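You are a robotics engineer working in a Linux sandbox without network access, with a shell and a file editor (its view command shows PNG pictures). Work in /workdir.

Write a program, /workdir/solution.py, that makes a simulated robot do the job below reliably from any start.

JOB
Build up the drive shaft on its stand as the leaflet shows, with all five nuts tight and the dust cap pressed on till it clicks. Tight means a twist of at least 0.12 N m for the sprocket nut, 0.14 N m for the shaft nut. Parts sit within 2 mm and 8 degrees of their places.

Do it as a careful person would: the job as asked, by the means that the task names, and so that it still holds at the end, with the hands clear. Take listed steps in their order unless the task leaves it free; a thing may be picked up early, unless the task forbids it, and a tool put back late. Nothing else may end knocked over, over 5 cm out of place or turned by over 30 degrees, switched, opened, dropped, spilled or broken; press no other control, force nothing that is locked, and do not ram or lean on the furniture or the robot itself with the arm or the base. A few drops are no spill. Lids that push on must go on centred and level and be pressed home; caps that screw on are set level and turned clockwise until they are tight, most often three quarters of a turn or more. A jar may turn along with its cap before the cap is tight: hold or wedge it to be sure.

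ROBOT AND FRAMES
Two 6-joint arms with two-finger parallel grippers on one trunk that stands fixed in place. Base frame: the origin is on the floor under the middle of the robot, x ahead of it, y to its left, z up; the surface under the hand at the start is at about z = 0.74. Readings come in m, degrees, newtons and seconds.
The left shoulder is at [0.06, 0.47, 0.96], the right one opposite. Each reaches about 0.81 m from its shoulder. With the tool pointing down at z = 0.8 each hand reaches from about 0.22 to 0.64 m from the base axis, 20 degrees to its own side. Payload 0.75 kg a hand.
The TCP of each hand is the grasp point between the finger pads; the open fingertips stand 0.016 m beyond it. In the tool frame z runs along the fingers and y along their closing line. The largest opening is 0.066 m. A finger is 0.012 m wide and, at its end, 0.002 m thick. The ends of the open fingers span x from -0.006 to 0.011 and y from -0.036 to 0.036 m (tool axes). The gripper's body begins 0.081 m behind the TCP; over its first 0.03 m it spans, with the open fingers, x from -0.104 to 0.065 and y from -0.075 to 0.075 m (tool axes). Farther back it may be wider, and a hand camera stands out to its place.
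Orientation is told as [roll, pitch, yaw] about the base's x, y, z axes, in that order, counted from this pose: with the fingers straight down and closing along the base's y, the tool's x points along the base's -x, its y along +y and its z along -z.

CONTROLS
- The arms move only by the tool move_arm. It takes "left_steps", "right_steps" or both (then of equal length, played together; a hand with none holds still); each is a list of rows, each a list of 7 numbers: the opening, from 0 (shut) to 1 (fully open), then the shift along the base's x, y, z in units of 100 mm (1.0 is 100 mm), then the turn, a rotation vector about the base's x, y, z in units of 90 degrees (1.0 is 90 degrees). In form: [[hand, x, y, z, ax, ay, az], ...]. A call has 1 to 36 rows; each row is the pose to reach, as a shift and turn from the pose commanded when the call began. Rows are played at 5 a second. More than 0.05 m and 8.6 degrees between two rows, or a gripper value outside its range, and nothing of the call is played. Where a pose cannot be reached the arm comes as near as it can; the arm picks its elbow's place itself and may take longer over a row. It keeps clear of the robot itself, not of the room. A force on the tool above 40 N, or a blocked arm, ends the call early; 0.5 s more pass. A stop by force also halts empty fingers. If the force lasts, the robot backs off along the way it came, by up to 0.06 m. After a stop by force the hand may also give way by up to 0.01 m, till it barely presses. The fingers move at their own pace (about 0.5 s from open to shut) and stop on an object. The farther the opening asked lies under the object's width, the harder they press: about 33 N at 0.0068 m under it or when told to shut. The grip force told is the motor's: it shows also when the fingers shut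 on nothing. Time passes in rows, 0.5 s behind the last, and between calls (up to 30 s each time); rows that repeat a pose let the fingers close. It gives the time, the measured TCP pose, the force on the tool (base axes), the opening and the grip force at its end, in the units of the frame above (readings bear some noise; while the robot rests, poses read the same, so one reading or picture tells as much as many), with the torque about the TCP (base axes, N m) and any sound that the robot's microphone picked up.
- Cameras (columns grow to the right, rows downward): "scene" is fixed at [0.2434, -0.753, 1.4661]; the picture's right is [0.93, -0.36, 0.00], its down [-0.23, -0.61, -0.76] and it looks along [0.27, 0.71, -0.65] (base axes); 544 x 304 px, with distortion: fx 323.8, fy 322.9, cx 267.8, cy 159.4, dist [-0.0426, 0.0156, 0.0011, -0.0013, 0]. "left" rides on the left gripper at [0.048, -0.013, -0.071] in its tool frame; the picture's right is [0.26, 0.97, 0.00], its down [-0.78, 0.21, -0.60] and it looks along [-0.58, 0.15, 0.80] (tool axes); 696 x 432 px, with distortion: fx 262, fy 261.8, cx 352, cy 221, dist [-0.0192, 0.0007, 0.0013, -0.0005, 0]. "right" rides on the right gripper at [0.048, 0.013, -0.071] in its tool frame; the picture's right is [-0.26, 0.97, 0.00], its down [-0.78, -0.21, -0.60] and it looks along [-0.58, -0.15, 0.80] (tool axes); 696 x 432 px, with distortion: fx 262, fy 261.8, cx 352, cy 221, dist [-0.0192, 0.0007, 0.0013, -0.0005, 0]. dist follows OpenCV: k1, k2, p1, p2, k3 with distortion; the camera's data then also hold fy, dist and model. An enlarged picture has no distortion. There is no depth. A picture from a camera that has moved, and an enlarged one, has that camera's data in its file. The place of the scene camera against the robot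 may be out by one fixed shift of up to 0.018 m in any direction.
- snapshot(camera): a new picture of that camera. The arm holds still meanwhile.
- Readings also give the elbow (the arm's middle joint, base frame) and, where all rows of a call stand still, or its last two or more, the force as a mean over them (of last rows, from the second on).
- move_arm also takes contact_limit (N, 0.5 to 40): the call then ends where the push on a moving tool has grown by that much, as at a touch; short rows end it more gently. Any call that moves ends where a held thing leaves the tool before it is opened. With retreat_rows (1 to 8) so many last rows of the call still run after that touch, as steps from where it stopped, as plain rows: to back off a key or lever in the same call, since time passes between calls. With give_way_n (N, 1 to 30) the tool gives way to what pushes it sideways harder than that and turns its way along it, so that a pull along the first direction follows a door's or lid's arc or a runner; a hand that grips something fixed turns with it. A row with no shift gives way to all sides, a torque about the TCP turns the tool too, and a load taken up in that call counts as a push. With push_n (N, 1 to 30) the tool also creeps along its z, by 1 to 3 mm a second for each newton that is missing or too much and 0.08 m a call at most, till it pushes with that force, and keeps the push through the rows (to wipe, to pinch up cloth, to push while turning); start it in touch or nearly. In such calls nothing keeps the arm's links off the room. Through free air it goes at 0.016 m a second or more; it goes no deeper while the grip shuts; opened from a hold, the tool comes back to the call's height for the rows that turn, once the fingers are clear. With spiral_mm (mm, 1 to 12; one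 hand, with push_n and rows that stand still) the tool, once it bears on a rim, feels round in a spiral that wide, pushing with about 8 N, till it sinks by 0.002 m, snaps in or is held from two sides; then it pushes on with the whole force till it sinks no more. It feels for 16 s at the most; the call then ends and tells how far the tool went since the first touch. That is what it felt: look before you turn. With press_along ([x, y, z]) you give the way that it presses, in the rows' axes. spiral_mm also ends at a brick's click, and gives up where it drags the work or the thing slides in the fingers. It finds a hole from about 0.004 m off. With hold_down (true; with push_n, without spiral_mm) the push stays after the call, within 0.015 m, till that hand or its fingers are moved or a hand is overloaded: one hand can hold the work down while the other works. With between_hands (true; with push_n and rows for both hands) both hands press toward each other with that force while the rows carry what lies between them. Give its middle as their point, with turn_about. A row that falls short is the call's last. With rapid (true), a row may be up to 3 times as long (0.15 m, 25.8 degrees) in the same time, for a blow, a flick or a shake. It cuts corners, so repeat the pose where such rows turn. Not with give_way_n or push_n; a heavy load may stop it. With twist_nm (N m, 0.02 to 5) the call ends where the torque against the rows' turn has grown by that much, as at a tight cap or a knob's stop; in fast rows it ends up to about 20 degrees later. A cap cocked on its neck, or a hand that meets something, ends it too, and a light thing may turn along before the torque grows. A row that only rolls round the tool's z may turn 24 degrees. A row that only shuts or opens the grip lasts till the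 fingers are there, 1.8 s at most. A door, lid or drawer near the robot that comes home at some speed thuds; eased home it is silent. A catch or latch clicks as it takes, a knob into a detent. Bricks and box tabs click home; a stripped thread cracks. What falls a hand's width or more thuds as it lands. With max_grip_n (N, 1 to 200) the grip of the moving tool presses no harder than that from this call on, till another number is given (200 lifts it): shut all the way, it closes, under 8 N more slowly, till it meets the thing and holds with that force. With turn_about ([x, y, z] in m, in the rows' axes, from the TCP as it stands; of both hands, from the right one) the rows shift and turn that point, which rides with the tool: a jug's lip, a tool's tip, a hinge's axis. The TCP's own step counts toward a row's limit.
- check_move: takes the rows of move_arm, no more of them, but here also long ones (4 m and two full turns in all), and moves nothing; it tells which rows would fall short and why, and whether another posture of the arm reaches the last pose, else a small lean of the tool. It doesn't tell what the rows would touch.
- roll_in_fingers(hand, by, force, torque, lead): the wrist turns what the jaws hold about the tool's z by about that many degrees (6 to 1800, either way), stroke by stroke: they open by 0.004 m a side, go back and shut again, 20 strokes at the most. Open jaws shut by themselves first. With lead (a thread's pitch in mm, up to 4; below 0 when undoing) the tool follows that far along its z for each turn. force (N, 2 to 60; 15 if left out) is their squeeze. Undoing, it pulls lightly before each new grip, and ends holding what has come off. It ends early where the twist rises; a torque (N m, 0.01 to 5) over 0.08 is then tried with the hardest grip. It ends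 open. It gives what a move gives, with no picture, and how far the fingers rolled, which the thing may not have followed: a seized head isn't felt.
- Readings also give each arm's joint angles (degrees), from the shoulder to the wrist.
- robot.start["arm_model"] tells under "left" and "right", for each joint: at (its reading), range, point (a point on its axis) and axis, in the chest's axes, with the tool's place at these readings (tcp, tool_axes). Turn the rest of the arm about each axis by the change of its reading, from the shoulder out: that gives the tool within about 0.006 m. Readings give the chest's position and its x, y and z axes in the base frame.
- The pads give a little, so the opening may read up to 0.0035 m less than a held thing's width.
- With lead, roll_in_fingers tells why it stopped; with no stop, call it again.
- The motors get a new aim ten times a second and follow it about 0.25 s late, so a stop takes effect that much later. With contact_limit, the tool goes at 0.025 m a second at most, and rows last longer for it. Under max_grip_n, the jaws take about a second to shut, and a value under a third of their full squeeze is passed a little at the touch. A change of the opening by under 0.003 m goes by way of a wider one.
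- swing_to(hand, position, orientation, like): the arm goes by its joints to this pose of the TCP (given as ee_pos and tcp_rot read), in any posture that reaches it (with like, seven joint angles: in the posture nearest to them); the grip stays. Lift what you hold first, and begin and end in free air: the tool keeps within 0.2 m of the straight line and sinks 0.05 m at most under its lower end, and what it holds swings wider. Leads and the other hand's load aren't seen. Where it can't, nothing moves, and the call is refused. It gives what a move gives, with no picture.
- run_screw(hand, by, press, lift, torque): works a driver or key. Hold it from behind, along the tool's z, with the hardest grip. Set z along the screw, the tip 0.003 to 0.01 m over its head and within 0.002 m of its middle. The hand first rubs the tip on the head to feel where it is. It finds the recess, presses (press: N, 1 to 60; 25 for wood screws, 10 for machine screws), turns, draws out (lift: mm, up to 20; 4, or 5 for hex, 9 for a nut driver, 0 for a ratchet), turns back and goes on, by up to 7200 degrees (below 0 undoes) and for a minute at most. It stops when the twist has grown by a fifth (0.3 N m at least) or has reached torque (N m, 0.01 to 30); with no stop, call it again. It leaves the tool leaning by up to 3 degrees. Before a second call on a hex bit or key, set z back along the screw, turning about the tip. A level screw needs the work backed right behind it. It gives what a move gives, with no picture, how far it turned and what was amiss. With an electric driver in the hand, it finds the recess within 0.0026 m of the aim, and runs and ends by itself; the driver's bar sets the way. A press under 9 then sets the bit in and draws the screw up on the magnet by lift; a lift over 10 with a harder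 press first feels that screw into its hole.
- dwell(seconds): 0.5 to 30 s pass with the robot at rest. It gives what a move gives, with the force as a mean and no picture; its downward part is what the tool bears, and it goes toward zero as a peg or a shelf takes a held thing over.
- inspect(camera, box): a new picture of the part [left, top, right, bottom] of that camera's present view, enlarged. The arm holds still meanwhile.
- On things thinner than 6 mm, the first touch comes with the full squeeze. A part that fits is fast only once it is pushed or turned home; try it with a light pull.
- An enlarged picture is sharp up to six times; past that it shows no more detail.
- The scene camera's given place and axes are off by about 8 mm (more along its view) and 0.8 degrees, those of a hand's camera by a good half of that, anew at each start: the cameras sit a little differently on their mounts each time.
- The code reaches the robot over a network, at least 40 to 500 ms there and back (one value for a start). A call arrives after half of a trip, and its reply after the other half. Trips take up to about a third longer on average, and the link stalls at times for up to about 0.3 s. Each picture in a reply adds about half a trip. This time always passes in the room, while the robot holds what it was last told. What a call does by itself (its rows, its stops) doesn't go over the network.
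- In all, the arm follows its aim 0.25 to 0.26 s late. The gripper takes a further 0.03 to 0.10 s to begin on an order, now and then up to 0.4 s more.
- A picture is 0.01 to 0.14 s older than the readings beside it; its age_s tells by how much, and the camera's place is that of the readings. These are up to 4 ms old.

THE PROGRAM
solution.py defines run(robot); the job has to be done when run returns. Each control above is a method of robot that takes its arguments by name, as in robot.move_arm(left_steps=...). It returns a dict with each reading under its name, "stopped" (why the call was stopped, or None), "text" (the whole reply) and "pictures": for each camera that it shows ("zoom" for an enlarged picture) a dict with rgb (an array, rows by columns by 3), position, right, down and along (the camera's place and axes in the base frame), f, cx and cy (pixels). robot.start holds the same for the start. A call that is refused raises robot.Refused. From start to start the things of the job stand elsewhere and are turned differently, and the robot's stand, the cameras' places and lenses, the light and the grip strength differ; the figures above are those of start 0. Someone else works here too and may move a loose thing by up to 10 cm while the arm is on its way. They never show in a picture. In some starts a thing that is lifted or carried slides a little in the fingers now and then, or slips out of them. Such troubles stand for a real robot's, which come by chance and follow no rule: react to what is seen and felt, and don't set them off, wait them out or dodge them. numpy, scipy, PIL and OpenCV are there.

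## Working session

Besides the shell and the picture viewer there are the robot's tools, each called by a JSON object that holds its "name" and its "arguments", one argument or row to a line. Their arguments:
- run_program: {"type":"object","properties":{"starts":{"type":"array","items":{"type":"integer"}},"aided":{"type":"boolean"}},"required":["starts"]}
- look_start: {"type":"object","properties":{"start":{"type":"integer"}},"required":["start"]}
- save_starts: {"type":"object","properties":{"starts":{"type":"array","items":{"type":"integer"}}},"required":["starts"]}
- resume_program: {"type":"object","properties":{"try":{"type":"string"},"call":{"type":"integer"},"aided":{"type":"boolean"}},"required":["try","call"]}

Start 0 reads:
time_s: 0.0
left_ee_pos: [0.4201, 0.2972, 1.0519]
left_tcp_rot: [0.5, 0.8, 0.0]
left_ft_force: [0.0, 0.3, -0.1]
left_wrist_torque: [-0.03, -0.03, 0.0]
left_finger_gap: 0.0661
left_grasp_force: 0.0
left_joint angles: [25.7, 8.4, 0.0, 81.0, 0.0, 91.6, 25.6]
left_elbow: [0.1531, 0.4251, 1.249]
right_ee_pos: [0.3418, -0.0843, 1.0211]
right_tcp_rot: [-0.7, 0.6, 0.3]
right_ft_force: [-0.3, 0.6, -0.5]
right_wrist_torque: [0.0, 0.02, 0.01]
right_finger_gap: 0.0659
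right_grasp_force: 0.1
right_joint angles: [53.8, 25.1, 0.0, 62.1, 0.1, 93.7, 53.5]
right_elbow: [0.1644, -0.3219, 1.2053]
chest position: [0.0001, 0.0001, 0.9597]
chest axes: [[1.0, 0.0, 0.0], [0.0, 1.0, 0.0], [0.0, 0.0, 1.0]]
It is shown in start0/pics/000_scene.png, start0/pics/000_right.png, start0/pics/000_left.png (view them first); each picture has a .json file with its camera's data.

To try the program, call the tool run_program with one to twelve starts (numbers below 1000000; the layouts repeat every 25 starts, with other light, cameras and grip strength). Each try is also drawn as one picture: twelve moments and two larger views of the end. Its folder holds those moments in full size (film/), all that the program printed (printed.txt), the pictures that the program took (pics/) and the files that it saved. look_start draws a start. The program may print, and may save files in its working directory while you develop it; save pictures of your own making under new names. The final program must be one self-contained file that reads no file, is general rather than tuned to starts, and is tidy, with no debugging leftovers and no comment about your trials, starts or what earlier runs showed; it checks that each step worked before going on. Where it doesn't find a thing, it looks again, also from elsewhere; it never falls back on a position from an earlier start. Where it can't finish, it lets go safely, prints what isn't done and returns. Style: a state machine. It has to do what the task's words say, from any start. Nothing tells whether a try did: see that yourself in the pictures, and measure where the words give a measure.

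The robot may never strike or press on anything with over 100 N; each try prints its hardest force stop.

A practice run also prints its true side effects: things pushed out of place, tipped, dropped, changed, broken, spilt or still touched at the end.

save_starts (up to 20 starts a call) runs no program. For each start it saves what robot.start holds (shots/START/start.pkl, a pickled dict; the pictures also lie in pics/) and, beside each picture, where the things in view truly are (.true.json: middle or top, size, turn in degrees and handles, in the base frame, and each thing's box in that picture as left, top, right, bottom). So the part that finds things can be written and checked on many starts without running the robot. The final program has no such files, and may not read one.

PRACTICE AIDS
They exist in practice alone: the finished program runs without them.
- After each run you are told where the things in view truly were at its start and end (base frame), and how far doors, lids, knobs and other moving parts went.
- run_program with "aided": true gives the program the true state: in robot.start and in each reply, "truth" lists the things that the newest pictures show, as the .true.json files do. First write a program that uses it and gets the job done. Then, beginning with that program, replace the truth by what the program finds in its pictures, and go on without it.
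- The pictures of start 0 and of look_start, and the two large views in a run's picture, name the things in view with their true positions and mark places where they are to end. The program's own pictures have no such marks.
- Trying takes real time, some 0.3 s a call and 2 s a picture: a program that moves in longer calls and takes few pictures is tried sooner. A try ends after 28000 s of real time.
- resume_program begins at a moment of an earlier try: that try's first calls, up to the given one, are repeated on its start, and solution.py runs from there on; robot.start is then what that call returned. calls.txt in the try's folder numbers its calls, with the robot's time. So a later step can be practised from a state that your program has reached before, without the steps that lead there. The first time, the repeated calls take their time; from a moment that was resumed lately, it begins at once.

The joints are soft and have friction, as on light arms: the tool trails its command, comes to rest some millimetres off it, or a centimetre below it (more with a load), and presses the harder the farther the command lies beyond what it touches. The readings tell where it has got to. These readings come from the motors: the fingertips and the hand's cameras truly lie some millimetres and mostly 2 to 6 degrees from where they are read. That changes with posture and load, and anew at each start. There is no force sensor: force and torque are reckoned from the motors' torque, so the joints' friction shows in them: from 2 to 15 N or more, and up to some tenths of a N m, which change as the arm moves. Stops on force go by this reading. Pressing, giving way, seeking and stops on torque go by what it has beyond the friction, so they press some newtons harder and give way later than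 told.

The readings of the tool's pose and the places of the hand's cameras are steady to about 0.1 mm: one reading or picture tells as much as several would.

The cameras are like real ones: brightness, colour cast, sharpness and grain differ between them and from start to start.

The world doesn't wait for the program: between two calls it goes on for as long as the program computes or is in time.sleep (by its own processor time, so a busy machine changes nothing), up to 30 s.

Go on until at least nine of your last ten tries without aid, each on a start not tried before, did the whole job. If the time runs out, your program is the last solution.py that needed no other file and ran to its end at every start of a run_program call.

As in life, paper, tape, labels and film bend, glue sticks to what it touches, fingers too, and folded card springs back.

```bash
cd /workdir; ls -laR . | head -50; cat start0/pics/*.json; nproc; free -g; python3 -V
```

```text
.:
total 16
drwxr-xr-x  4 agent agent 4096 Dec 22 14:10 .
drwxr-xr-x 22 root  root  4096 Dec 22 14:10 ..
drwxr-xr-x  2 agent agent 4096 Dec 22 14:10 pics
drwxr-xr-x  3 agent agent 4096 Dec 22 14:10 start0

./pics:
total 8
drwxr-xr-x 2 agent agent 4096 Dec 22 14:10 .
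drwxr-xr-x 4 agent agent 4096 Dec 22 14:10 ..

./start0:
total 12
drwxr-xr-x 3 agent agent 4096 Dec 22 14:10 .
drwxr-xr-x 4 agent agent 4096 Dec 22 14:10 ..
drwxr-xr-x 2 agent agent 4096 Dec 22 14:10 pics

./start0/pics:
total 968
drwxr-xr-x 2 agent agent   4096 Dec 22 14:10 .
drwxr-xr-x 3 agent agent   4096 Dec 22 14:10 ..
-rw-r--r-- 1 agent agent    276 Jan  1  1970 000_left.json
-rw-r--r-- 1 agent agent 362623 Jan  1  1970 000_left.png
-rw-r--r-- 1 agent agent    279 Jan  1  1970 000_right.json
-rw-r--r-- 1 agent agent 370580 Jan  1  1970 000_right.png
-rw-r--r-- 1 agent agent    276 Jan  1  1970 000_scene.json
-rw-r--r-- 1 agent agent 232288 Jan  1  1970 000_scene.png
{"position": [0.3727, 0.2835, 1.1229], "right": [-0.2536, 0.9673, 0.012], "down": [0.7844, 0.1984, 0.5877], "along": [0.5661, 0.1584, -0.8091], "f": 262.0, "cx": 352.0, "cy": 221.0, "fy": 261.8, "dist": [-0.0192, 0.0007, 0.0013, -0.0005, 0], "model": "radial", "age_s": 0.044}{"position": [0.2941, -0.0702, 1.092], "right": [0.2523, 0.9676, -0.0136], "down": [0.7823, -0.1957, 0.5914], "along": [0.5695, -0.1599, -0.8062], "f": 262.0, "cx": 352.0, "cy": 221.0, "fy": 261.8, "dist": [-0.0192, 0.0007, 0.0013, -0.0005, 0], "model": "radial", "age_s": 0.047}{"position": [0.2434, -0.753, 1.4661], "right": [0.9336, -0.3583, 0.0], "down": [-0.2332, -0.6077, -0.7592], "along": [0.272, 0.7088, -0.6509], "f": 323.8, "cx": 267.8, "cy": 159.4, "fy": 322.9, "dist": [-0.0426, 0.0156, 0.0011, -0.0013, 0], "model": "radial", "age_s": 0.054}2
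               total        used        free      shared  buff/cache   available
Mem:               3           0           3           0           0           3
Swap:              0           0           0
Python 3.13.15
```

View /workdir/start0/pics/000_scene.png

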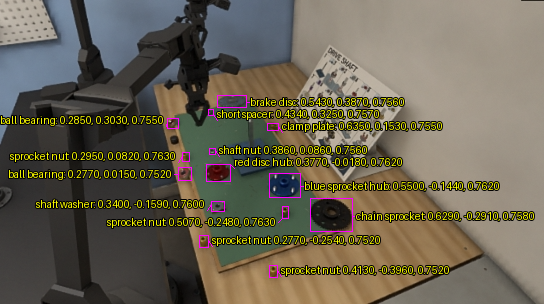

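View /workdir/start0/pics/000_right.png

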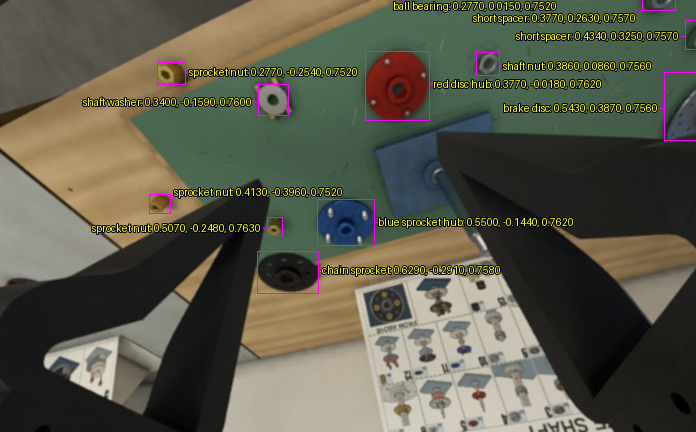

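View /workdir/start0/pics/000_left.png

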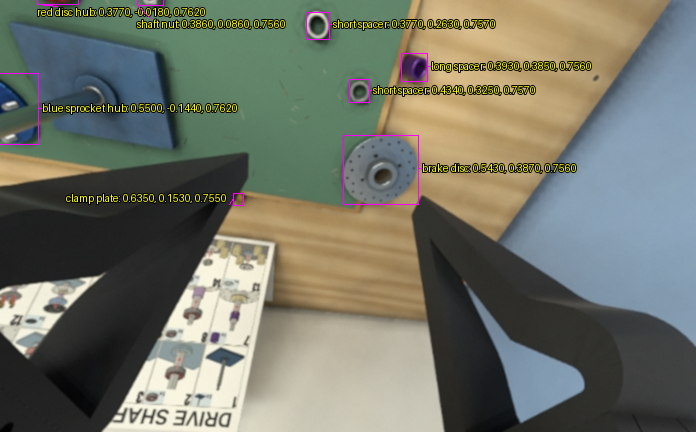

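{"name": "save_starts", "arguments": {
  "starts": [0,1,2,3,4,5,6,7,8,9,10,11]
}}

```text
shots/0: start.pkl, pics/000_scene.true.json, pics/000_right.true.json, pics/000_left.true.json
shots/1: start.pkl, pics/000_scene.true.json, pics/000_right.true.json, pics/000_left.true.json
shots/2: start.pkl, pics/000_scene.true.json, pics/000_right.true.json, pics/000_left.true.json
shots/3: start.pkl, pics/000_scene.true.json, pics/000_right.true.json, pics/000_left.true.json
shots/4: start.pkl, pics/000_scene.true.json, pics/000_right.true.json, pics/000_left.true.json
shots/5: start.pkl, pics/000_scene.true.json, pics/000_right.true.json, pics/000_left.true.json
shots/6: start.pkl, pics/000_scene.true.json, pics/000_right.true.json, pics/000_left.true.json
shots/7: start.pkl, pics/000_scene.true.json, pics/000_right.true.json, pics/000_left.true.json
shots/8: start.pkl, pics/000_scene.true.json, pics/000_right.true.json, pics/000_left.true.json
shots/9: start.pkl, pics/000_scene.true.json, pics/000_right.true.json, pics/000_left.true.json
shots/10: start.pkl, pics/000_scene.true.json, pics/000_right.true.json, pics/000_left.true.json
shots/11: start.pkl, pics/000_scene.true.json, pics/000_right.true.json, pics/000_left.true.json
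```

{"name": "look_start", "arguments": {
  "start": 1
}}

```text
time_s: 0.0
left_ee_pos: [0.3442, 0.2363, 1.0737]
left_tcp_rot: [0.5, 0.6, -0.1]
left_ft_force: [-0.3, 1.1, 0.2]
left_wrist_torque: [0.0, 0.01, 0.02]
left_finger_gap: 0.0659
left_grasp_force: 0.1
left_joint angles: [39.4, 2.2, 0.0, 84.7, 0.0, 93.9, 39.2]
left_elbow: [0.1147, 0.4256, 1.2572]
right_ee_pos: [0.3487, -0.0457, 1.0025]
right_tcp_rot: [-0.7, 0.6, 0.3]
right_ft_force: [-0.4, -0.7, 1.0]
right_wrist_torque: [-0.04, -0.07, 0.0]
right_finger_gap: 0.0659
right_grasp_force: 0.0
right_joint angles: [55.7, 34.2, 0.0, 50.6, 0.1, 96.2, 55.4]
right_elbow: [0.1827, -0.2897, 1.1734]
chest position: [0.0001, -0.0001, 0.9601]
chest axes: [[1.0, 0.0004, 0.0], [-0.0004, 1.0, 0.0], [0.0, 0.0, 1.0]]
pictures: runs/002_start1/pics/000_scene.png, runs/002_start1/pics/000_right.png, runs/002_start1/pics/000_left.png
```

```bash
cd /workdir; cat shots/0/pics/000_scene.true.json; echo; python3 -c "
import pickle
s=pickle.load(open('shots/0/start.pkl','rb'))
for k,v in s.items():
    if k=='pictures':
        for c,p in v.items(): print(c,{a:(b if a!='rgb' else b.shape) for a,b in p.items()})
    else: print(k,repr(v))
"; ls -R shots/0 runs
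```

```text
{"time_s": 0.0, "things": [{"name": "ball bearing", "centre": [0.277, 0.015, 0.752], "size": [0.04, 0.04, 0.012], "yaw": 47.0, "tilt": 21, "foot_top_z": [0.737, 0.768], "box": [178, 167, 191, 180]}, {"name": "short spacer", "centre": [0.377, 0.263, 0.757], "size": [0.025, 0.025, 0.012], "yaw": -17.0, "tilt": 0, "foot_top_z": [0.751, 0.763]}, {"name": "red disc hub", "centre": [0.377, -0.018, 0.762], "size": [0.074, 0.074, 0.022], "yaw": 9.0, "tilt": 0, "foot_top_z": [0.751, 0.773], "box": [206, 164, 230, 181]}, {"name": "brake disc", "centre": [0.543, 0.387, 0.756], "size": [0.118, 0.118, 0.015], "yaw": 122.0, "tilt": 8, "foot_top_z": [0.737, 0.775], "box": [217, 95, 246, 107]}, {"name": "clamp plate", "centre": [0.635, 0.153, 0.755], "size": [0.044, 0.044, 0.012], "yaw": -107.0, "tilt": 27, "foot_top_z": [0.737, 0.773], "box": [267, 123, 278, 130]}, {"name": "long spacer", "centre": [0.393, 0.385, 0.756], "size": [0.025, 0.025, 0.022], "yaw": 50.0, "tilt": 31, "foot_top_z": [0.737, 0.774]}, {"name": "ball bearing", "centre": [0.285, 0.303, 0.755], "size": [0.04, 0.04, 0.012], "yaw": -113.0, "tilt": 30, "foot_top_z": [0.737, 0.774], "box": [167, 118, 178, 128]}, {"name": "short spacer", "centre": [0.434, 0.325, 0.757], "size": [0.025, 0.025, 0.012], "yaw": 99.0, "tilt": 0, "foot_top_z": [0.751, 0.763], "box": [208, 109, 213, 115]}, {"name": "blue sprocket hub", "centre": [0.55, -0.144, 0.762], "size": [0.094, 0.094, 0.022], "yaw": -71.0, "tilt": 0, "foot_top_z": [0.751, 0.773], "box": [269, 173, 300, 197]}, {"name": "chain sprocket", "centre": [0.629, -0.291, 0.758], "size": [0.114, 0.114, 0.015], "yaw": 164.0, "tilt": 0, "foot_top_z": [0.751, 0.766], "box": [310, 198, 352, 231]}, {"name": "shaft washer", "centre": [0.34, -0.159, 0.76], "size": [0.034, 0.034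, 0.003], "yaw": -99.0, "tilt": 0, "foot_top_z": [0.759, 0.762], "box": [211, 201, 224, 211]}, {"name": "sprocket nut", "centre": [0.277, -0.254, 0.752], "size": [0.018, 0.02, 0.025], "yaw": -132.0, "tilt": 0, "foot_top_z": [0.74, 0.765], "box": [199, 235, 208, 247]}, {"name": "sprocket nut", "centre": [0.295, 0.082, 0.763], "size": [0.018, 0.02, 0.025], "yaw": 171.0, "tilt": 0, "foot_top_z": [0.751, 0.776], "box": [182, 152, 189, 161]}, {"name": "sprocket nut", "centre": [0.507, -0.248, 0.763], "size": [0.018, 0.02, 0.025], "yaw": 159.0, "tilt": 0, "foot_top_z": [0.751, 0.776], "box": [282, 206, 288, 218]}, {"name": "sprocket nut", "centre": [0.413, -0.396, 0.752], "size": [0.018, 0.02, 0.025], "yaw": -13.0, "tilt": 0, "foot_top_z": [0.74, 0.765], "box": [269, 265, 277, 277]}, {"name": "shaft nut", "centre": [0.386, 0.086, 0.756], "size": [0.019, 0.022, 0.01], "yaw": 10.0, "tilt": 0, "foot_top_z": [0.751, 0.761], "box": [209, 148, 215, 154]}]}
stopped None
text 'time_s: 0.0\nleft_ee_pos: [0.4201, 0.2972, 1.0519]\nleft_tcp_rot: [0.5, 0.8, 0.0]\nleft_ft_force: [0.0, 0.3, -0.1]\nleft_wrist_torque: [-0.03, -0.03, 0.0]\nleft_finger_gap: 0.0661\nleft_grasp_force: 0.0\nleft_joint angles: [25.7, 8.4, 0.0, 81.0, 0.0, 91.6, 25.6]\nleft_elbow: [0.1531, 0.4251, 1.249]\nright_ee_pos: [0.3418, -0.0843, 1.0211]\nright_tcp_rot: [-0.7, 0.6, 0.3]\nright_ft_force: [-0.3, 0.6, -0.5]\nright_wrist_torque: [0.0, 0.02, 0.01]\nright_finger_gap: 0.0659\nright_grasp_force: 0.1\nright_joint angles: [53.8, 25.1, 0.0, 62.1, 0.1, 93.7, 53.5]\nright_elbow: [0.1644, -0.3219, 1.2053]\nchest position: [0.0001, 0.0001, 0.9597]\nchest axes: [[1.0, 0.0, 0.0], [0.0, 1.0, 0.0], [0.0, 0.0, 1.0]]'
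time_s 0.0
left_ee_pos [0.4201, 0.2972, 1.0519]
left_tcp_rot [0.5, 0.8, 0.0]
left_ft_force [0.0, 0.3, -0.1]
left_wrist_torque [-0.03, -0.03, 0.0]
left_finger_gap 0.0661
left_grasp_force 0.0
left_joint angles [25.7, 8.4, 0.0, 81.0, 0.0, 91.6, 25.6]
left_elbow [0.1531, 0.4251, 1.249]
right_ee_pos [0.3418, -0.0843, 1.0211]
right_tcp_rot [-0.7, 0.6, 0.3]
right_ft_force [-0.3, 0.6, -0.5]
right_wrist_torque [0.0, 0.02, 0.01]
right_finger_gap 0.0659
right_grasp_force 0.1
right_joint angles [53.8, 25.1, 0.0, 62.1, 0.1, 93.7, 53.5]
right_elbow [0.1644, -0.3219, 1.2053]
chest position [0.0001, 0.0001, 0.9597]
chest axes [[1.0, 0.0, 0.0], [0.0, 1.0, 0.0], [0.0, 0.0, 1.0]]
scene {'position': array([ 0.2434, -0.753 ,  1.4661]), 'right': array([ 0.9336, -0.3583,  0.    ]), 'down': array([-0.2332, -0.6077, -0.7592]), 'along': array([ 0.272 ,  0.7088, -0.6509]), 'f': 323.8, 'cx': 267.8, 'cy': 159.4, 'fy': 322.9, 'dist': array([-0.0426,  0.0156,  0.0011, -0.0013,  0.    ]), 'model': 'radial', 'age_s': 0.054, 'rgb': (304, 544, 3)}
right {'position': array([ 0.2941, -0.0702,  1.092 ]), 'right': array([ 0.2523,  0.9676, -0.0136]), 'down': array([ 0.7823, -0.1957,  0.5914]), 'along': array([ 0.5695, -0.1599, -0.8062]), 'f': 262.0, 'cx': 352.0, 'cy': 221.0, 'fy': 261.8, 'dist': array([-0.0192,  0.0007,  0.0013, -0.0005,  0.    ]), 'model': 'radial', 'age_s': 0.047, 'rgb': (432, 696, 3)}
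left {'position': array([0.3727, 0.2835, 1.1229]), 'right': array([-0.2536,  0.9673,  0.012 ]), 'down': array([0.7844, 0.1984, 0.5877]), 'along': array([ 0.5661,  0.1584, -0.8091]), 'f': 262.0, 'cx': 352.0, 'cy': 221.0, 'fy': 261.8, 'dist': array([-0.0192,  0.0007,  0.0013, -0.0005,  0.    ]), 'model': 'radial', 'age_s': 0.044, 'rgb': (432, 696, 3)}
arm_model {'left': {'at': [25.68, 8.38, 0.0, 80.95, -0.04, 91.62, 25.59], 'range': [[-175.0, 175.0], [-104.0, 70.0], [0.0, 0.0], [2.0, 178.0], [-175.0, 175.0], [-105.0, 126.0], [-175.0, 175.0]], 'point': [[0.06, 0.47, -0.0481], [0.06, 0.47, 0.0], [0.06, 0.47, 0.0], [0.1525, 0.4255, 0.2881], [0.3327, 0.3388, 0.2904], [0.4229, 0.2955, 0.2916], [0.4213, 0.2963, 0.1869]], 'axis': [[0.0, 0.0, -1.0], [0.4334, 0.9012, 0.0], [0.0, 0.0, 0.0], [0.4334, 0.9012, 0.0], [-0.9011, 0.4334, -0.0116], [0.4334, 0.9012, 0.0007], [0.0147, -0.0079, 0.9999]], 'slides': [False, False, False, False, False, False, False], 'tcp': [0.42, 0.2971, 0.0919], 'tool_axes': [[-0.9999, 0.0008, 0.0139], [0.0009, 1.0, 0.0079], [-0.0139, 0.0079, -0.9999]]}, 'right': {'at': [53.81, 25.12, 0.0, 62.08, 0.07, 93.72, 53.48], 'range': [[-175.0, 175.0], [-104.0, 70.0], [0.0, 0.0], [2.0, 178.0], [-175.0, 175.0], [-105.0, 126.0], [-175.0, 175.0]], 'point': [[0.06, -0.47, -0.048], [0.06, -0.47, 0.0], [0.06, -0.47, 0.0], [0.167, -0.3237, 0.2463], [0.285, -0.1625, 0.2561], [0.3439, -0.0818, 0.261], [0.3428, -0.0831, 0.1562]], 'axis': [[0.0, 0.0, 1.0], [-0.8071, 0.5904, 0.0], [0.0, 0.0, 0.0], [-0.8071, 0.5904, 0.0], [0.5897, 0.8062, 0.0488], [-0.8071, 0.5903, 0.0012], [-0.0105, -0.0124, -0.9999]], 'slides': [False, False, False, False, False, False, False], 'tcp': [0.3419, -0.0843, 0.0612], 'tool_axes': [[-0.9999, -0.005, 0.0098], [-0.0051, 0.9999, -0.0124], [-0.0097, -0.0124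, -0.9999]]}}
runs:
002_start1

runs/002_start1:
pics

runs/002_start1/pics:
000_left.json
000_left.png
000_right.json
000_right.png
000_scene.json
000_scene.png

shots/0:
pics
start.pkl

shots/0/pics:
000_left.json
000_left.png
000_left.true.json
000_right.json
000_right.png
000_right.true.json
000_scene.json
000_scene.png
000_scene.true.json
```

View /workdir/runs/002_start1/pics/000_scene.png

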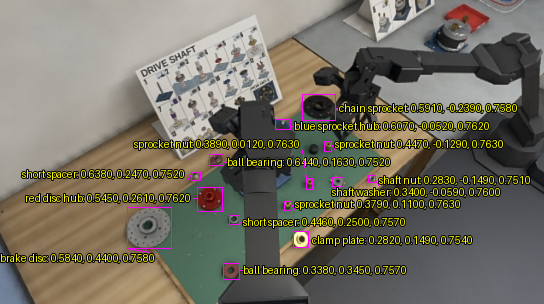

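```bash
cd /workdir; cat > solution.py <<'E'
import numpy as np
from PIL import Image
def run(robot):
    r=robot.inspect(camera="scene", box=[130,30,290,140])
    print(r["text"]); print(r["pictures"].keys())
    for k,v in r["pictures"].items(): print(k,{a:(b if a!='rgb' else b.shape) for a,b in v.items()})
    for b in ([130,50,220,110],[190,30,280,90],[150,80,240,140],[200,60,290,120]):
        r=robot.inspect(camera="scene", box=b)
    print(robot.start.get("truth"))
    print([a for a in dir(robot)])
E
python3 - <<'E'
import json,glob
for s in range(12):
    T={}
    for c in ('scene','left','right'):
        d=json.load(open(f'/workdir/shots/{s}/pics/000_{c}.true.json'))
        for t in d['things']:
            T[(t['name'],tuple(t['centre']))]=t
    print('start',s, json.load(open(f'/workdir/shots/{s}/pics/000_scene.json'))['position'])
    for k in sorted(T):
        t=T[k]; print('   ',t['name'],t['centre'],t['size'],t['yaw'],t['tilt'],t['foot_top_z'],{a:b for a,b in t.items() if a not in('name','centre','size','yaw','tilt','foot_top_z','box')} or '')
    if s>=3: break
E
```

```text
start 0 [0.2434, -0.753, 1.4661]
    ball bearing [0.277, 0.015, 0.752] [0.04, 0.04, 0.012] 47.0 21 [0.737, 0.768] 
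    ball bearing [0.285, 0.303, 0.755] [0.04, 0.04, 0.012] -113.0 30 [0.737, 0.774] 
    blue sprocket hub [0.55, -0.144, 0.762] [0.094, 0.094, 0.022] -71.0 0 [0.751, 0.773] 
    brake disc [0.543, 0.387, 0.756] [0.118, 0.118, 0.015] 122.0 8 [0.737, 0.775] 
    chain sprocket [0.629, -0.291, 0.758] [0.114, 0.114, 0.015] 164.0 0 [0.751, 0.766] 
    clamp plate [0.635, 0.153, 0.755] [0.044, 0.044, 0.012] -107.0 27 [0.737, 0.773] 
    long spacer [0.393, 0.385, 0.756] [0.025, 0.025, 0.022] 50.0 31 [0.737, 0.774] 
    red disc hub [0.377, -0.018, 0.762] [0.074, 0.074, 0.022] 9.0 0 [0.751, 0.773] 
    shaft nut [0.386, 0.086, 0.756] [0.019, 0.022, 0.01] 10.0 0 [0.751, 0.761] 
    shaft washer [0.34, -0.159, 0.76] [0.034, 0.034, 0.003] -99.0 0 [0.759, 0.762] 
    short spacer [0.377, 0.263, 0.757] [0.025, 0.025, 0.012] -17.0 0 [0.751, 0.763] 
    short spacer [0.434, 0.325, 0.757] [0.025, 0.025, 0.012] 99.0 0 [0.751, 0.763] 
    sprocket nut [0.277, -0.254, 0.752] [0.018, 0.02, 0.025] -132.0 0 [0.74, 0.765] 
    sprocket nut [0.295, 0.082, 0.763] [0.018, 0.02, 0.025] 171.0 0 [0.751, 0.776] 
    sprocket nut [0.413, -0.396, 0.752] [0.018, 0.02, 0.025] -13.0 0 [0.74, 0.765] 
    sprocket nut [0.507, -0.248, 0.763] [0.018, 0.02, 0.025] 159.0 0 [0.751, 0.776] 
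start 1 [0.0571, 0.5003, 1.7045]
    ball bearing [0.338, 0.345, 0.757] [0.04, 0.04, 0.012] -149.0 0 [0.751, 0.763] 
    ball bearing [0.644, 0.163, 0.752] [0.04, 0.04, 0.012] 20.0 20 [0.738, 0.767] 
    blue sprocket hub [0.607, -0.052, 0.762] [0.094, 0.094, 0.022] 102.0 0 [0.751, 0.773] 
    brake disc [0.584, 0.44, 0.758] [0.118, 0.118, 0.015] 42.0 0 [0.751, 0.766] 
    chain sprocket [0.591, -0.239, 0.758] [0.114, 0.114, 0.015] 54.0 0 [0.751, 0.766] 
    clamp plate [0.282, 0.149, 0.754] [0.044, 0.044, 0.012] -166.0 24 [0.738, 0.77] 
    long spacer [0.319, 0.237, 0.762] [0.025, 0.025, 0.022] 161.0 0 [0.751, 0.773] 
    red disc hub [0.545, 0.261, 0.762] [0.074, 0.074, 0.022] -66.0 0 [0.751, 0.773] 
    shaft nut [0.283, -0.149, 0.751] [0.019, 0.022, 0.01] 35.0 43 [0.738, 0.764] 
    shaft washer [0.34, -0.059, 0.76] [0.034, 0.034, 0.003] -99.0 0 [0.759, 0.762] 
    short spacer [0.446, 0.25, 0.757] [0.025, 0.025, 0.012] 123.0 0 [0.751, 0.763] 
    short spacer [0.638, 0.247, 0.752] [0.025, 0.025, 0.012] -53.0 39 [0.736, 0.768] 
    sprocket nut [0.379, 0.11, 0.763] [0.018, 0.02, 0.025] -96.0 0 [0.751, 0.776] 
    sprocket nut [0.389, 0.012, 0.763] [0.018, 0.02, 0.025] 102.0 0 [0.751, 0.776] 
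    sprocket nut [0.447, -0.129, 0.763] [0.018, 0.02, 0.025] -73.0 0 [0.751, 0.776] 
    sprocket nut [0.641, 0.06, 0.752] [0.018, 0.02, 0.025] 99.0 0 [0.74, 0.765] 
start 2 [0.147, -0.7117, 1.5027]
    ball bearing [0.281, 0.154, 0.753] [0.04, 0.04, 0.012] -143.0 23 [0.737, 0.77] 
    ball bearing [0.374, 0.417, 0.746] [0.04, 0.04, 0.012] 141.0 0 [0.74, 0.752] 
    blue sprocket hub [0.44, -0.404, 0.751] [0.094, 0.094, 0.022] 92.0 0 [0.74, 0.762] 
    brake disc [0.547, 0.379, 0.757] [0.118, 0.118, 0.015] 125.0 9 [0.736, 0.778] 
    chain sprocket [0.614, -0.33, 0.758] [0.114, 0.114, 0.015] -3.0 0 [0.751, 0.766] 
    clamp plate [0.332, 0.284, 0.757] [0.044, 0.044, 0.012] -93.0 0 [0.751, 0.763] 
    long spacer [0.297, 0.343, 0.762] [0.025, 0.025, 0.022] 65.0 0 [0.751, 0.773] 
    red disc hub [0.59, 0.148, 0.762] [0.074, 0.074, 0.022] 83.0 0 [0.751, 0.773] 
    shaft nut [0.592, -0.234, 0.756] [0.019, 0.022, 0.01] -105.0 0 [0.751, 0.761] 
    shaft washer [0.34, -0.159, 0.76] [0.034, 0.034, 0.003] -99.0 0 [0.759, 0.762] 
    short spacer [0.268, -0.098, 0.746] [0.025, 0.025, 0.012] 169.0 0 [0.74, 0.752] 
    short spacer [0.611, 0.065, 0.757] [0.025, 0.025, 0.012] 123.0 0 [0.751, 0.763] 
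    sprocket nut [0.321, -0.327, 0.763] [0.018, 0.02, 0.025] -95.0 0 [0.751, 0.776] 
    sprocket nut [0.356, 0.168, 0.763] [0.018, 0.02, 0.025] 82.0 0 [0.751, 0.776] 
    sprocket nut [0.423, -0.314, 0.763] [0.018, 0.02, 0.025] 128.0 0 [0.751, 0.776] 
    sprocket nut [0.493, -0.302, 0.763] [0.018, 0.02, 0.025] 141.0 0 [0.751, 0.776] 
start 3 [0.2089, -0.8001, 1.3452]
    ball bearing [0.34, 0.106, 0.757] [0.04, 0.04, 0.012] -123.0 0 [0.751, 0.763] 
    ball bearing [0.391, 0.224, 0.757] [0.04, 0.04, 0.012] 86.0 0 [0.751, 0.763] 
    blue sprocket hub [0.308, -0.093, 0.762] [0.094, 0.094, 0.022] 18.0 0 [0.751, 0.773] 
    brake disc [0.564, 0.19, 0.758] [0.118, 0.118, 0.015] -26.0 0 [0.751, 0.766] 
    chain sprocket [0.571, -0.32, 0.758] [0.114, 0.114, 0.015] 165.0 0 [0.751, 0.766] 
    clamp plate [0.637, 0.013, 0.754] [0.044, 0.044, 0.012] 74.0 25 [0.737, 0.771] 
    long spacer [0.276, 0.066, 0.751] [0.025, 0.025, 0.022] -83.0 0 [0.74, 0.762] 
    red disc hub [0.424, 0.114, 0.762] [0.074, 0.074, 0.022] 92.0 0 [0.751, 0.773] 
    shaft nut [0.265, -0.283, 0.745] [0.019, 0.022, 0.01] 116.0 0 [0.74, 0.75] 
    shaft washer [0.34, -0.209, 0.76] [0.034, 0.034, 0.003] -99.0 0 [0.759, 0.762] 
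    short spacer [0.267, 0.177, 0.746] [0.025, 0.025, 0.012] -111.0 0 [0.74, 0.752] 
    short spacer [0.341, 0.296, 0.757] [0.025, 0.025, 0.012] -13.0 0 [0.751, 0.763] 
    sprocket nut [0.266, -0.369, 0.749] [0.018, 0.02, 0.025] -2.0 91 [0.74, 0.758] 
    sprocket nut [0.391, -0.421, 0.749] [0.018, 0.02, 0.025] 85.0 91 [0.74, 0.758] 
    sprocket nut [0.391, -0.273, 0.763] [0.018, 0.02, 0.025] 64.0 0 [0.751, 0.776] 
    sprocket nut [0.45, -0.354, 0.763] [0.018, 0.02, 0.025] -30.0 0 [0.751, 0.776] 
```

{"name": "run_program", "arguments": {
  "starts": [1],
  "aided": true
}}

```text
start 1: the program ran to its end; ended at 2 s after 5 calls; force stops 0; side effects: none; picture: runs/003_start1/film.png
truly, at the start (base frame, m): ball bearing middle [0.644, 0.163, 0.752], turned 20.0 degrees; short spacer middle [0.638, 0.247, 0.752], turned -53.0 degrees; red disc hub middle [0.545, 0.261, 0.762], turned -66.0 degrees; brake disc middle [0.584, 0.44, 0.758], turned 42.0 degrees; clamp plate middle [0.282, 0.149, 0.754], turned -166.0 degrees; long spacer middle [0.319, 0.237, 0.762], turned 161.0 degrees; ball bearing middle [0.338, 0.345, 0.757], turned -149.0 degrees; short spacer middle [0.446, 0.25, 0.757], turned 123.0 degrees; blue sprocket hub middle [0.607, -0.052, 0.762], turned 102.0 degrees; chain sprocket middle [0.591, -0.239, 0.758], turned 54.0 degrees; shaft washer middle [0.34, -0.059, 0.76], turned -99.0 degrees; sprocket nut middle [0.641, 0.06, 0.752], turned 99.0 degrees; sprocket nut middle [0.379, 0.11, 0.763], turned -96.0 degrees; sprocket nut middle [0.447, -0.129, 0.763], turned -73.0 degrees; sprocket nut middle [0.389, 0.012, 0.763], turned 102.0 degrees; shaft nut middle [0.283, -0.149, 0.751], turned 35.0 degrees
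truly, at the end (base frame, m): ball bearing middle [0.644, 0.163, 0.752], turned 20.0 degrees; short spacer middle [0.638, 0.247, 0.752], turned -53.0 degrees; red disc hub middle [0.545, 0.261, 0.762], turned -66.0 degrees; brake disc middle [0.584, 0.44, 0.758], turned 42.0 degrees; clamp plate middle [0.282, 0.149, 0.754], turned -166.0 degrees; long spacer middle [0.319, 0.237, 0.762], turned 161.0 degrees; ball bearing middle [0.338, 0.345, 0.757], turned -149.0 degrees; short spacer middle [0.446, 0.25, 0.757], turned 123.0 degrees; blue sprocket hub middle [0.607, -0.052, 0.762], turned 102.0 degrees; chain sprocket middle [0.591, -0.239, 0.758], turned 54.0 degrees; shaft washer middle [0.34, -0.059, 0.76], turned -99.0 degrees; sprocket nut middle [0.641, 0.06, 0.752], turned 99.0 degrees; sprocket nut middle [0.379, 0.11, 0.763], turned -96.0 degrees; sprocket nut middle [0.447, -0.129, 0.763], turned -73.0 degrees; sprocket nut middle [0.389, 0.012, 0.763], turned 102.0 degrees; shaft nut middle [0.283, -0.149, 0.751], turned 35.0 degrees
p_z': [0.736, 0.768]}, {'name': 'red disc hub', 'centre': [0.545, 0.261, 0.762], 'size': [0.074, 0.074, 0.022], 'yaw': -66.0, 'tilt': 0, 'foot_top_z': [0.751, 0.773]}, {'name': 'brake disc', 'centre': [0.584, 0.44, 0.758], 'size': [0.118, 0.118, 0.015], 'yaw': 42.0, 'tilt': 0, 'foot_top_z': [0.751, 0.766]}, {'name': 'clamp plate', 'centre': [0.282, 0.149, 0.754], 'size': [0.044, 0.044, 0.012], 'yaw': -166.0, 'tilt': 24, 'foot_top_z': [0.738, 0.77]}, {'name': 'long spacer', 'centre': [0.319, 0.237, 0.762], 'size': [0.025, 0.025, 0.022], 'yaw': 161.0, 'tilt': 0, 'foot_top_z': [0.751, 0.773]}, {'name': 'ball bearing', 'centre': [0.338, 0.345, 0.757], 'size': [0.04, 0.04, 0.012], 'yaw': -149.0, 'tilt': 0, 'foot_top_z': [0.751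, 0.763]}, {'name': 'short spacer', 'centre': [0.446, 0.25, 0.757], 'size': [0.025, 0.025, 0.012], 'yaw': 123.0, 'tilt': 0, 'foot_top_z': [0.751, 0.763]}, {'name': 'blue sprocket hub', 'centre': [0.607, -0.052, 0.762], 'size': [0.094, 0.094, 0.022], 'yaw': 102.0, 'tilt': 0, 'foot_top_z': [0.751, 0.773]}, {'name': 'chain sprocket', 'centre': [0.591, -0.239, 0.758], 'size': [0.114, 0.114, 0.015], 'yaw': 54.0, 'tilt': 0, 'foot_top_z': [0.751, 0.766]}, {'name': 'shaft washer', 'centre': [0.34, -0.059, 0.76], 'size': [0.034, 0.034, 0.003], 'yaw': -99.0, 'tilt': 0, 'foot_top_z': [0.759, 0.762]}, {'name': 'sprocket nut', 'centre': [0.641, 0.06, 0.752], 'size': [0.018, 0.02, 0.025], 'yaw': 99.0, 'tilt': 0, 'foot_top_z': [0.74, 0.765]}, {'name': 'sprocket nut', 'centre': [0.379, 0.11, 0.763], 'size': [0.018, 0.02, 0.025], 'yaw': -96.0, 'tilt': 0, 'foot_top_z': [0.751, 0.776]}, {'name': 'sprocket nut', 'centre': [0.447, -0.129, 0.763], 'size': [0.018, 0.02, 0.025], 'yaw': -73.0, 'tilt': 0, 'foot_top_z': [0.751, 0.776]}, {'name': 'sprocket nut', 'centre': [0.389, 0.012, 0.763], 'size': [0.018, 0.02, 0.025], 'yaw': 102.0, 'tilt': 0, 'foot_top_z': [0.751, 0.776]}, {'name': 'shaft nut', 'centre': [0.283, -0.149, 0.751], 'size': [0.019, 0.022, 0.01], 'yaw': 35.0, 'tilt': 43, 'foot_top_z': [0.738, 0.764]}]
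['Refused', '__class__', '__delattr__', '__dict__', '__dir__', '__doc__', '__eq__', '__firstlineno__', '__format__', '__ge__', '__getattr__', '__getattribute__', '__getstate__', '__gt__', '__hash__', '__init__', '__init_subclass__', '__le__', '__lt__', '__module__', '__ne__', '__new__', '__reduce__', '__reduce_ex__', '__repr__', '__setattr__', '__sizeof__', '__static_attributes__', '__str__', '__subclasshook__', '__weakref__', '_answer', '_n', 'start']
```

```bash
cd /workdir; ls -R runs/003_start1; head -c 2500 runs/003_start1/printed.txt; cat runs/003_start1/calls.txt
```

```text
runs/003_start1:
calls.txt
film
film.png
pics
printed.txt
solution.py

runs/003_start1/film:
00_0s.png
01_0s.png
02_0s.png
03_0s.png
04_0s.png
05_0s.png
06_2s.png
07_2s.png
08_2s.png
09_2s.png
10_2s.png
11_2s.png

runs/003_start1/pics:
000_left.json
000_left.png
000_right.json
000_right.png
000_scene.json
000_scene.png
001_zoom.json
001_zoom.png
002_zoom.json
002_zoom.png
003_zoom.json
003_zoom.png
004_zoom.json
004_zoom.png
005_zoom.json
005_zoom.png
2.75 times; it has an f, cx and cy of its own
dict_keys(['zoom'])
zoom {'position': array([0.0571, 0.5003, 1.7045]), 'right': array([-0.6534, -0.757 ,  0.    ]), 'down': array([-0.6218,  0.5367, -0.5703]), 'along': array([ 0.4317, -0.3727, -0.8214]), 'f': 1008.2, 'cx': 432.4, 'cy': 360.8, 'age_s': 0.03, 'rgb': (307, 544, 3)}
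[{'name': 'ball bearing', 'centre': [0.644, 0.163, 0.752], 'size': [0.04, 0.04, 0.012], 'yaw': 20.0, 'tilt': 20, 'foot_top_z': [0.738, 0.767]}, {'name': 'short spacer', 'centre': [0.638, 0.247, 0.752], 'size': [0.025, 0.025, 0.012], 'yaw': -53.0, 'tilt': 39, 'foot_top_z': [0.736, 0.768]}, {'name': 'red disc hub', 'centre': [0.545, 0.261, 0.762], 'size': [0.074, 0.074, 0.022], 'yaw': -66.0, 'tilt': 0, 'foot_top_z': [0.751, 0.773]}, {'name': 'brake disc', 'centre': [0.584, 0.44, 0.758], 'size': [0.118, 0.118, 0.015], 'yaw': 42.0, 'tilt': 0, 'foot_top_z': [0.751, 0.766]}, {'name': 'clamp plate', 'centre': [0.282, 0.149, 0.754], 'size': [0.044, 0.044, 0.012], 'yaw': -166.0, 'tilt': 24, 'foot_top_z': [0.738, 0.77]}, {'name': 'long spacer', 'centre': [0.319, 0.237, 0.762], 'size': [0.025, 0.025, 0.022], 'yaw': 161.0, 'tilt': 0, 'foot_top_z': [0.751, 0.773]}, {'name': 'ball bearing', 'centre': [0.338, 0.345, 0.757], 'size': [0.04, 0.04, 0.012], 'yaw': -149.0, 'tilt': 0, 'foot_top_z': [0.751, 0.763]}, {'name': 'short spacer', 'centre': [0.446, 0.25, 0.757], 'size': [0.025, 0.025, 0.012], 'yaw': 123.0, 'tilt': 0, 'foot_top_z': [0.751, 0.763]}, {'name': 'blue sprocket hub', 'centre': [0.607, -0.052, 0.762], 'size': [0.094, 0.094, 0.022], 'yaw': 102.0, 'tilt': 0, 'foot_top_z': [0.751, 0.773]}, {'name': 'chain sprocket', 'centre': [0.591, -0.239, 0.758], 'size': [0.114, 0.114, 0.015], 'yaw': 54.0, 'tilt': 0, 'foot_top_z': [0.751, 0.766]}, {'name': 'shaft washer', 'centre': [0.34, -0.059, 0.76], 'size': [0.034, 0.034, 0.003], 'yaw': -99.0, 'tilt': 0, 'foot_top_z': [0.759, 0.762]}, {'name': 'sprocket nut', 'centre': [0.641, 0.06, 0.752], 'size': [0.018, 0.02, 0.025], 'yaw': 99.0, 'tilt': 0, 'foot_top_z': [0.74, 0.765]}, {'name': 'sprocket nut', 'centre': [0.379, 0.11, 0.763], 'size':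 [0.018, 0.02, 0.025], 'yaw': -96.0, 'tilt': 0, 'foot_top_z': [0.751, 0.776]}, {'name': 'sprocket nut', 'centre': [0.447, -0.129, 0.763], 'size': [0.018, 0.02, 0.025], 'yaw': -73.0, 'tilt': 0, 'foot_top_z': [0.751, 0.776]}, {'name': 'sprocket nut', 'centre': [0.389, 0.012, 0.763], 'size': [0.018, 0.02, 0.025], 'yaw': 102.0, 'tilt': 0, 'foot_top_z': [0.751, 0.776]}, {'nam1 0.1 s inspect
2 0.5 s inspect
3 0.8 s inspect
4 1.1 s inspect
5 1.5 s inspect
```

View /workdir/runs/003_start1/pics/001_zoom.png

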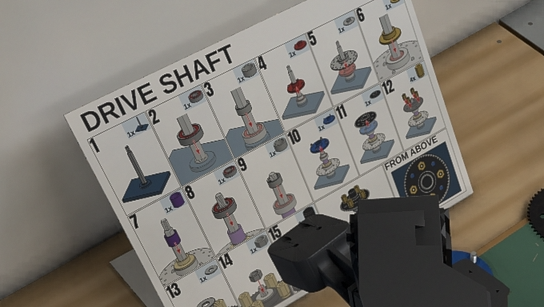

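View /workdir/runs/003_start1/pics/002_zoom.png

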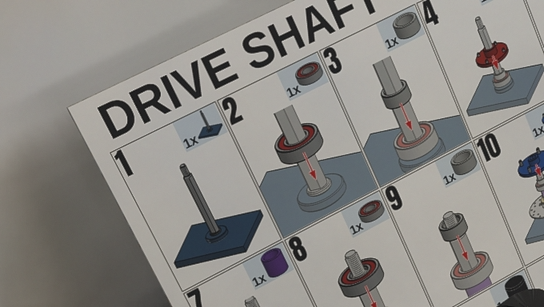

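View /workdir/runs/003_start1/film.png

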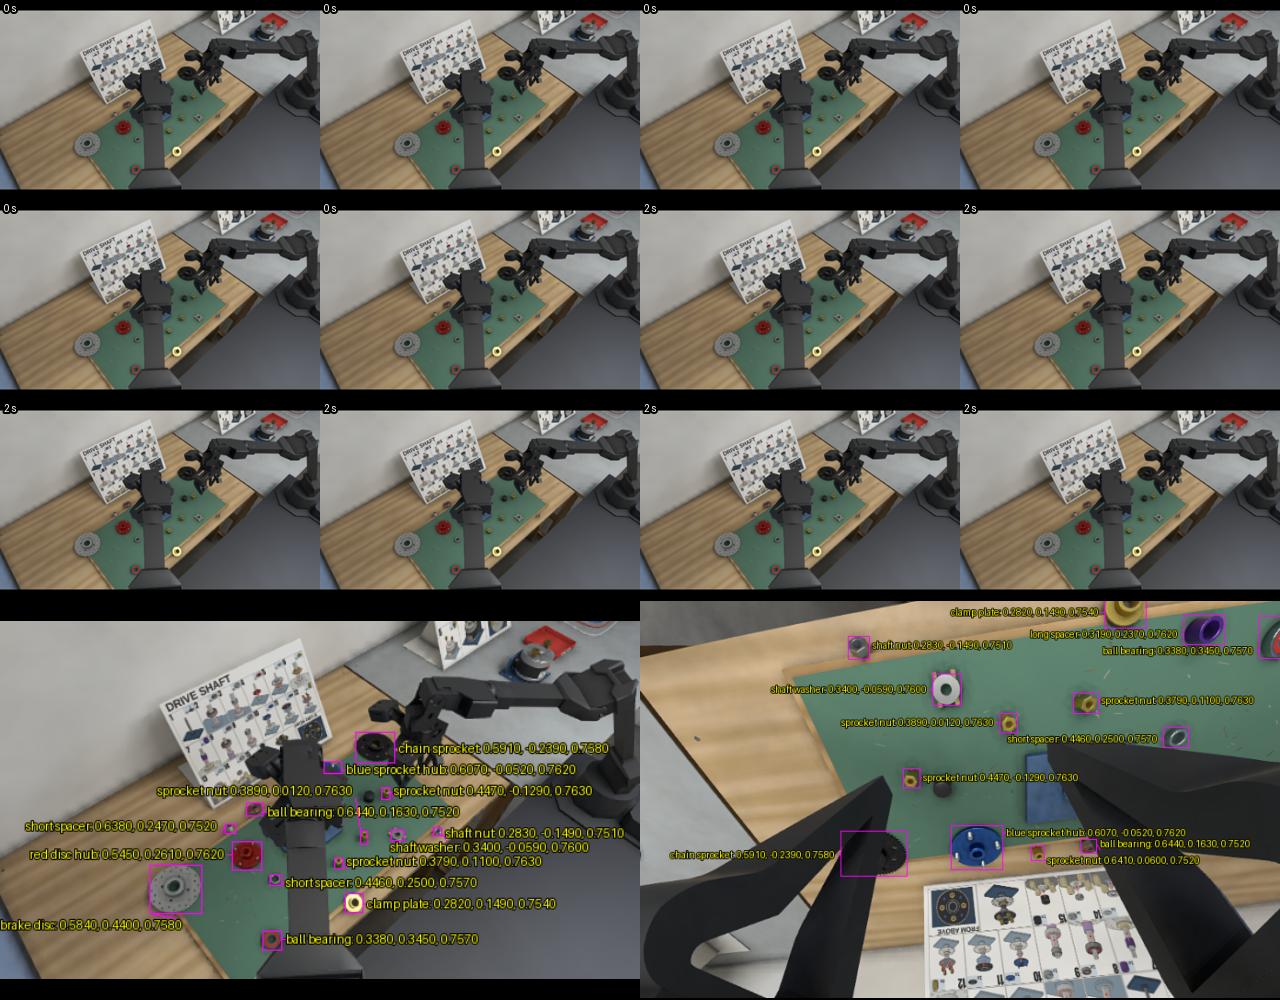

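```bash
cd /workdir; cat > solution.py <<'E'
import numpy as np
from PIL import Image
def lin(d,n,g=1.0,rv=(0,0,0)):
    return [[g]+[x*10*(i+1)/n for x in d]+[x/90*(i+1)/n for x in rv] for i in range(n)]
def run(robot):
    r=robot.move_arm(left_steps=lin((-0.05,0.3,0.0),10), right_steps=lin((0,-0.25,0),10))
    print(r["text"]); print(r.keys()); print(r["pictures"].keys())
    for y in (45,75,105):
        for x in (130,165,200,235):
            r=robot.inspect(camera="scene", box=[x,y,x+90,y+51])
    r=robot.inspect(camera="scene", box=[130,10,290,170])
    r=robot.inspect(camera="scene", box=[190,15,280,66])
    r=robot.inspect(camera="scene", box=[210,120,330,200])
E
```

```text
(no output)
```

{"name": "run_program", "arguments": {
  "starts": [1]
}}

```text
start 1: the program ran to its end; ended at 8 s after 16 calls; force stops 0; side effects: none; picture: runs/004_start1/film.png
truly, at the start (base frame, m): ball bearing middle [0.644, 0.163, 0.752], turned 20.0 degrees; short spacer middle [0.638, 0.247, 0.752], turned -53.0 degrees; red disc hub middle [0.545, 0.261, 0.762], turned -66.0 degrees; brake disc middle [0.584, 0.44, 0.758], turned 42.0 degrees; clamp plate middle [0.282, 0.149, 0.754], turned -166.0 degrees; long spacer middle [0.319, 0.237, 0.762], turned 161.0 degrees; ball bearing middle [0.338, 0.345, 0.757], turned -149.0 degrees; short spacer middle [0.446, 0.25, 0.757], turned 123.0 degrees; blue sprocket hub middle [0.607, -0.052, 0.762], turned 102.0 degrees; chain sprocket middle [0.591, -0.239, 0.758], turned 54.0 degrees; shaft washer middle [0.34, -0.059, 0.76], turned -99.0 degrees; sprocket nut middle [0.641, 0.06, 0.752], turned 99.0 degrees; sprocket nut middle [0.379, 0.11, 0.763], turned -96.0 degrees; sprocket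 nut middle [0.447, -0.129, 0.763], turned -73.0 degrees; sprocket nut middle [0.389, 0.012, 0.763], turned 102.0 degrees; shaft nut middle [0.283, -0.149, 0.751], turned 35.0 degrees
truly, at the end (base frame, m): ball bearing middle [0.644, 0.163, 0.752], turned 20.0 degrees; short spacer middle [0.638, 0.247, 0.752], turned -53.0 degrees; red disc hub middle [0.545, 0.261, 0.762], turned -66.0 degrees; brake disc middle [0.584, 0.44, 0.758], turned 42.0 degrees; clamp plate middle [0.282, 0.149, 0.754], turned -166.0 degrees; long spacer middle [0.319, 0.237, 0.762], turned 161.0 degrees; ball bearing middle [0.338, 0.345, 0.757], turned -149.0 degrees; short spacer middle [0.446, 0.25, 0.757], turned 123.0 degrees; blue sprocket hub middle [0.607, -0.052, 0.762], turned 102.0 degrees; chain sprocket middle [0.591, -0.239, 0.758], turned 54.0 degrees; shaft washer middle [0.34, -0.059, 0.76], turned -99.0 degrees; sprocket nut middle [0.641, 0.06, 0.752], turned 99.0 degrees; sprocket nut middle [0.379, 0.11, 0.763], turned -96.0 degrees; sprocket nut middle [0.447, -0.129, 0.763], turned -73.0 degrees; sprocket nut middle [0.389, 0.012, 0.763], turned 102.0 degrees; shaft nut middle [0.283, -0.149, 0.751], turned 35.0 degrees
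time_s: 2.6
left_ee_pos: [0.2945, 0.5362, 1.0757]
left_tcp_rot: [-0.2, 0.6, -0.1]
left_ft_force: [3.1, 0.6, 0.4]
left_wrist_torque: [0.1, -0.13, 0.0]
left_finger_gap: 0.0659
left_grasp_force: 0.1
left_joint angles: [-15.7, -21.3, 0.0, 108.6, 0.0, 93.4, -15.9]
left_elbow: [0.0092, 0.4539, 1.2602]
right_ee_pos: [0.3492, -0.2954, 1.0055]
right_tcp_rot: [-0.5, 0.8, 0.2]
right_ft_force: [5.3, 3.4, 1.0]
right_wrist_torque: [-0.17, 0.12, 0.02]
right_finger_gap: 0.0659
right_grasp_force: 0.0
right_joint angles: [31.2, -2.4, 0.0, 103.4, 0.0, 80.1, 30.9]
right_elbow: [0.1017, -0.4446, 1.2635]
left joints allow a turn about the tool's z of: [150.0, -190.0]
right joints allow a turn about the tool's z of: [140.0, -200.0]
chest position: [0.0001, -0.0001, 0.9601]
chest axes: [[1.0, 0.0, 0.0], [0.0, 1.0, 0.0], [0.0, 0.0, 1.0]]
dict_keys(['stopped', 'text', 'time_s', 'left_ee_pos', 'left_tcp_rot', 'left_ft_force', 'left_wrist_torque', 'left_finger_gap', 'left_grasp_force', 'left_joint angles', 'left_elbow', 'right_ee_pos', 'right_tcp_rot', 'right_ft_force', 'right_wrist_torque', 'right_finger_gap', 'right_grasp_force', 'right_joint angles', 'right_elbow', "left joints allow a turn about the tool's z of", "right joints allow a turn about the tool's z of", 'chest position', 'chest axes', 'pictures'])
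dict_keys([])
```

```bash
cd /workdir; ls runs/004_start1/pics; cat > mont.py <<'E'
import sys
from PIL import Image, ImageDraw
def mont(files,out,cols=3,scale=1.0):
    ims=[Image.open(f).convert('RGB') for f in files]
    ims=[i.resize((int(i.width*scale),int(i.height*scale)),Image.LANCZOS) for i in ims]
    w=max(i.width for i in ims);h=max(i.height for i in ims)
    rows=(len(ims)+cols-1)//cols
    M=Image.new('RGB',(w*cols,h*rows))
    for k,(i,f) in enumerate(zip(ims,files)):
        M.paste(i,((k%cols)*w,(k//cols)*h)); ImageDraw.Draw(M).text(((k%cols)*w+3,(k//cols)*h+3),f.split('/')[-1][:-4],fill=(255,255,0))
    M.save(out)
if __name__=='__main__':
    mont(sys.argv[4:],sys.argv[1],int(sys.argv[2]),float(sys.argv[3]))
E
python3 mont.py /tmp/m.png 3 1 runs/004_start1/pics/0{02,03,04,06,07,08,10,11,12}_zoom.png
```

```text
000_left.json
000_left.png
000_right.json
000_right.png
000_scene.json
000_scene.png
002_zoom.json
002_zoom.png
003_zoom.json
003_zoom.png
004_zoom.json
004_zoom.png
005_zoom.json
005_zoom.png
006_zoom.json
006_zoom.png
007_zoom.json
007_zoom.png
008_zoom.json
008_zoom.png
009_zoom.json
009_zoom.png
011_zoom.json
011_zoom.png
012_zoom.json
012_zoom.png
013_zoom.json
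013_zoom.png
014_zoom.json
014_zoom.png
015_zoom.json
015_zoom.png
016_zoom.json
016_zoom.png
017_zoom.json
017_zoom.pngTraceback (most recent call last):
  File "/workdir/mont.py", line 13, in <module>
    mont(sys.argv[4:],sys.argv[1],int(sys.argv[2]),float(sys.argv[3]))
    ~~~~^^^^^^^^^^^^^^^^^^^^^^^^^^^^^^^^^^^^^^^^^^^^^^^^^^^^^^^^^^^^^^
  File "/workdir/mont.py", line 4, in mont
    ims=[Image.open(f).convert('RGB') for f in files]
         ~~~~~~~~~~^^^
    fp = builtins.open(filename, "rb")
FileNotFoundError: [Errno 2] No such file or directory: 'runs/004_start1/pics/010_zoom.png'
```

View /tmp/m.png

```text
The path /tmp/m.png does not exist. Please provide a valid path.
```

```bash
cd /workdir; python3 mont.py /tmp/m.png 3 1 runs/004_start1/pics/0{02,03,04,06,07,08,11,12,13}_zoom.png
```

```text
(no output)
```

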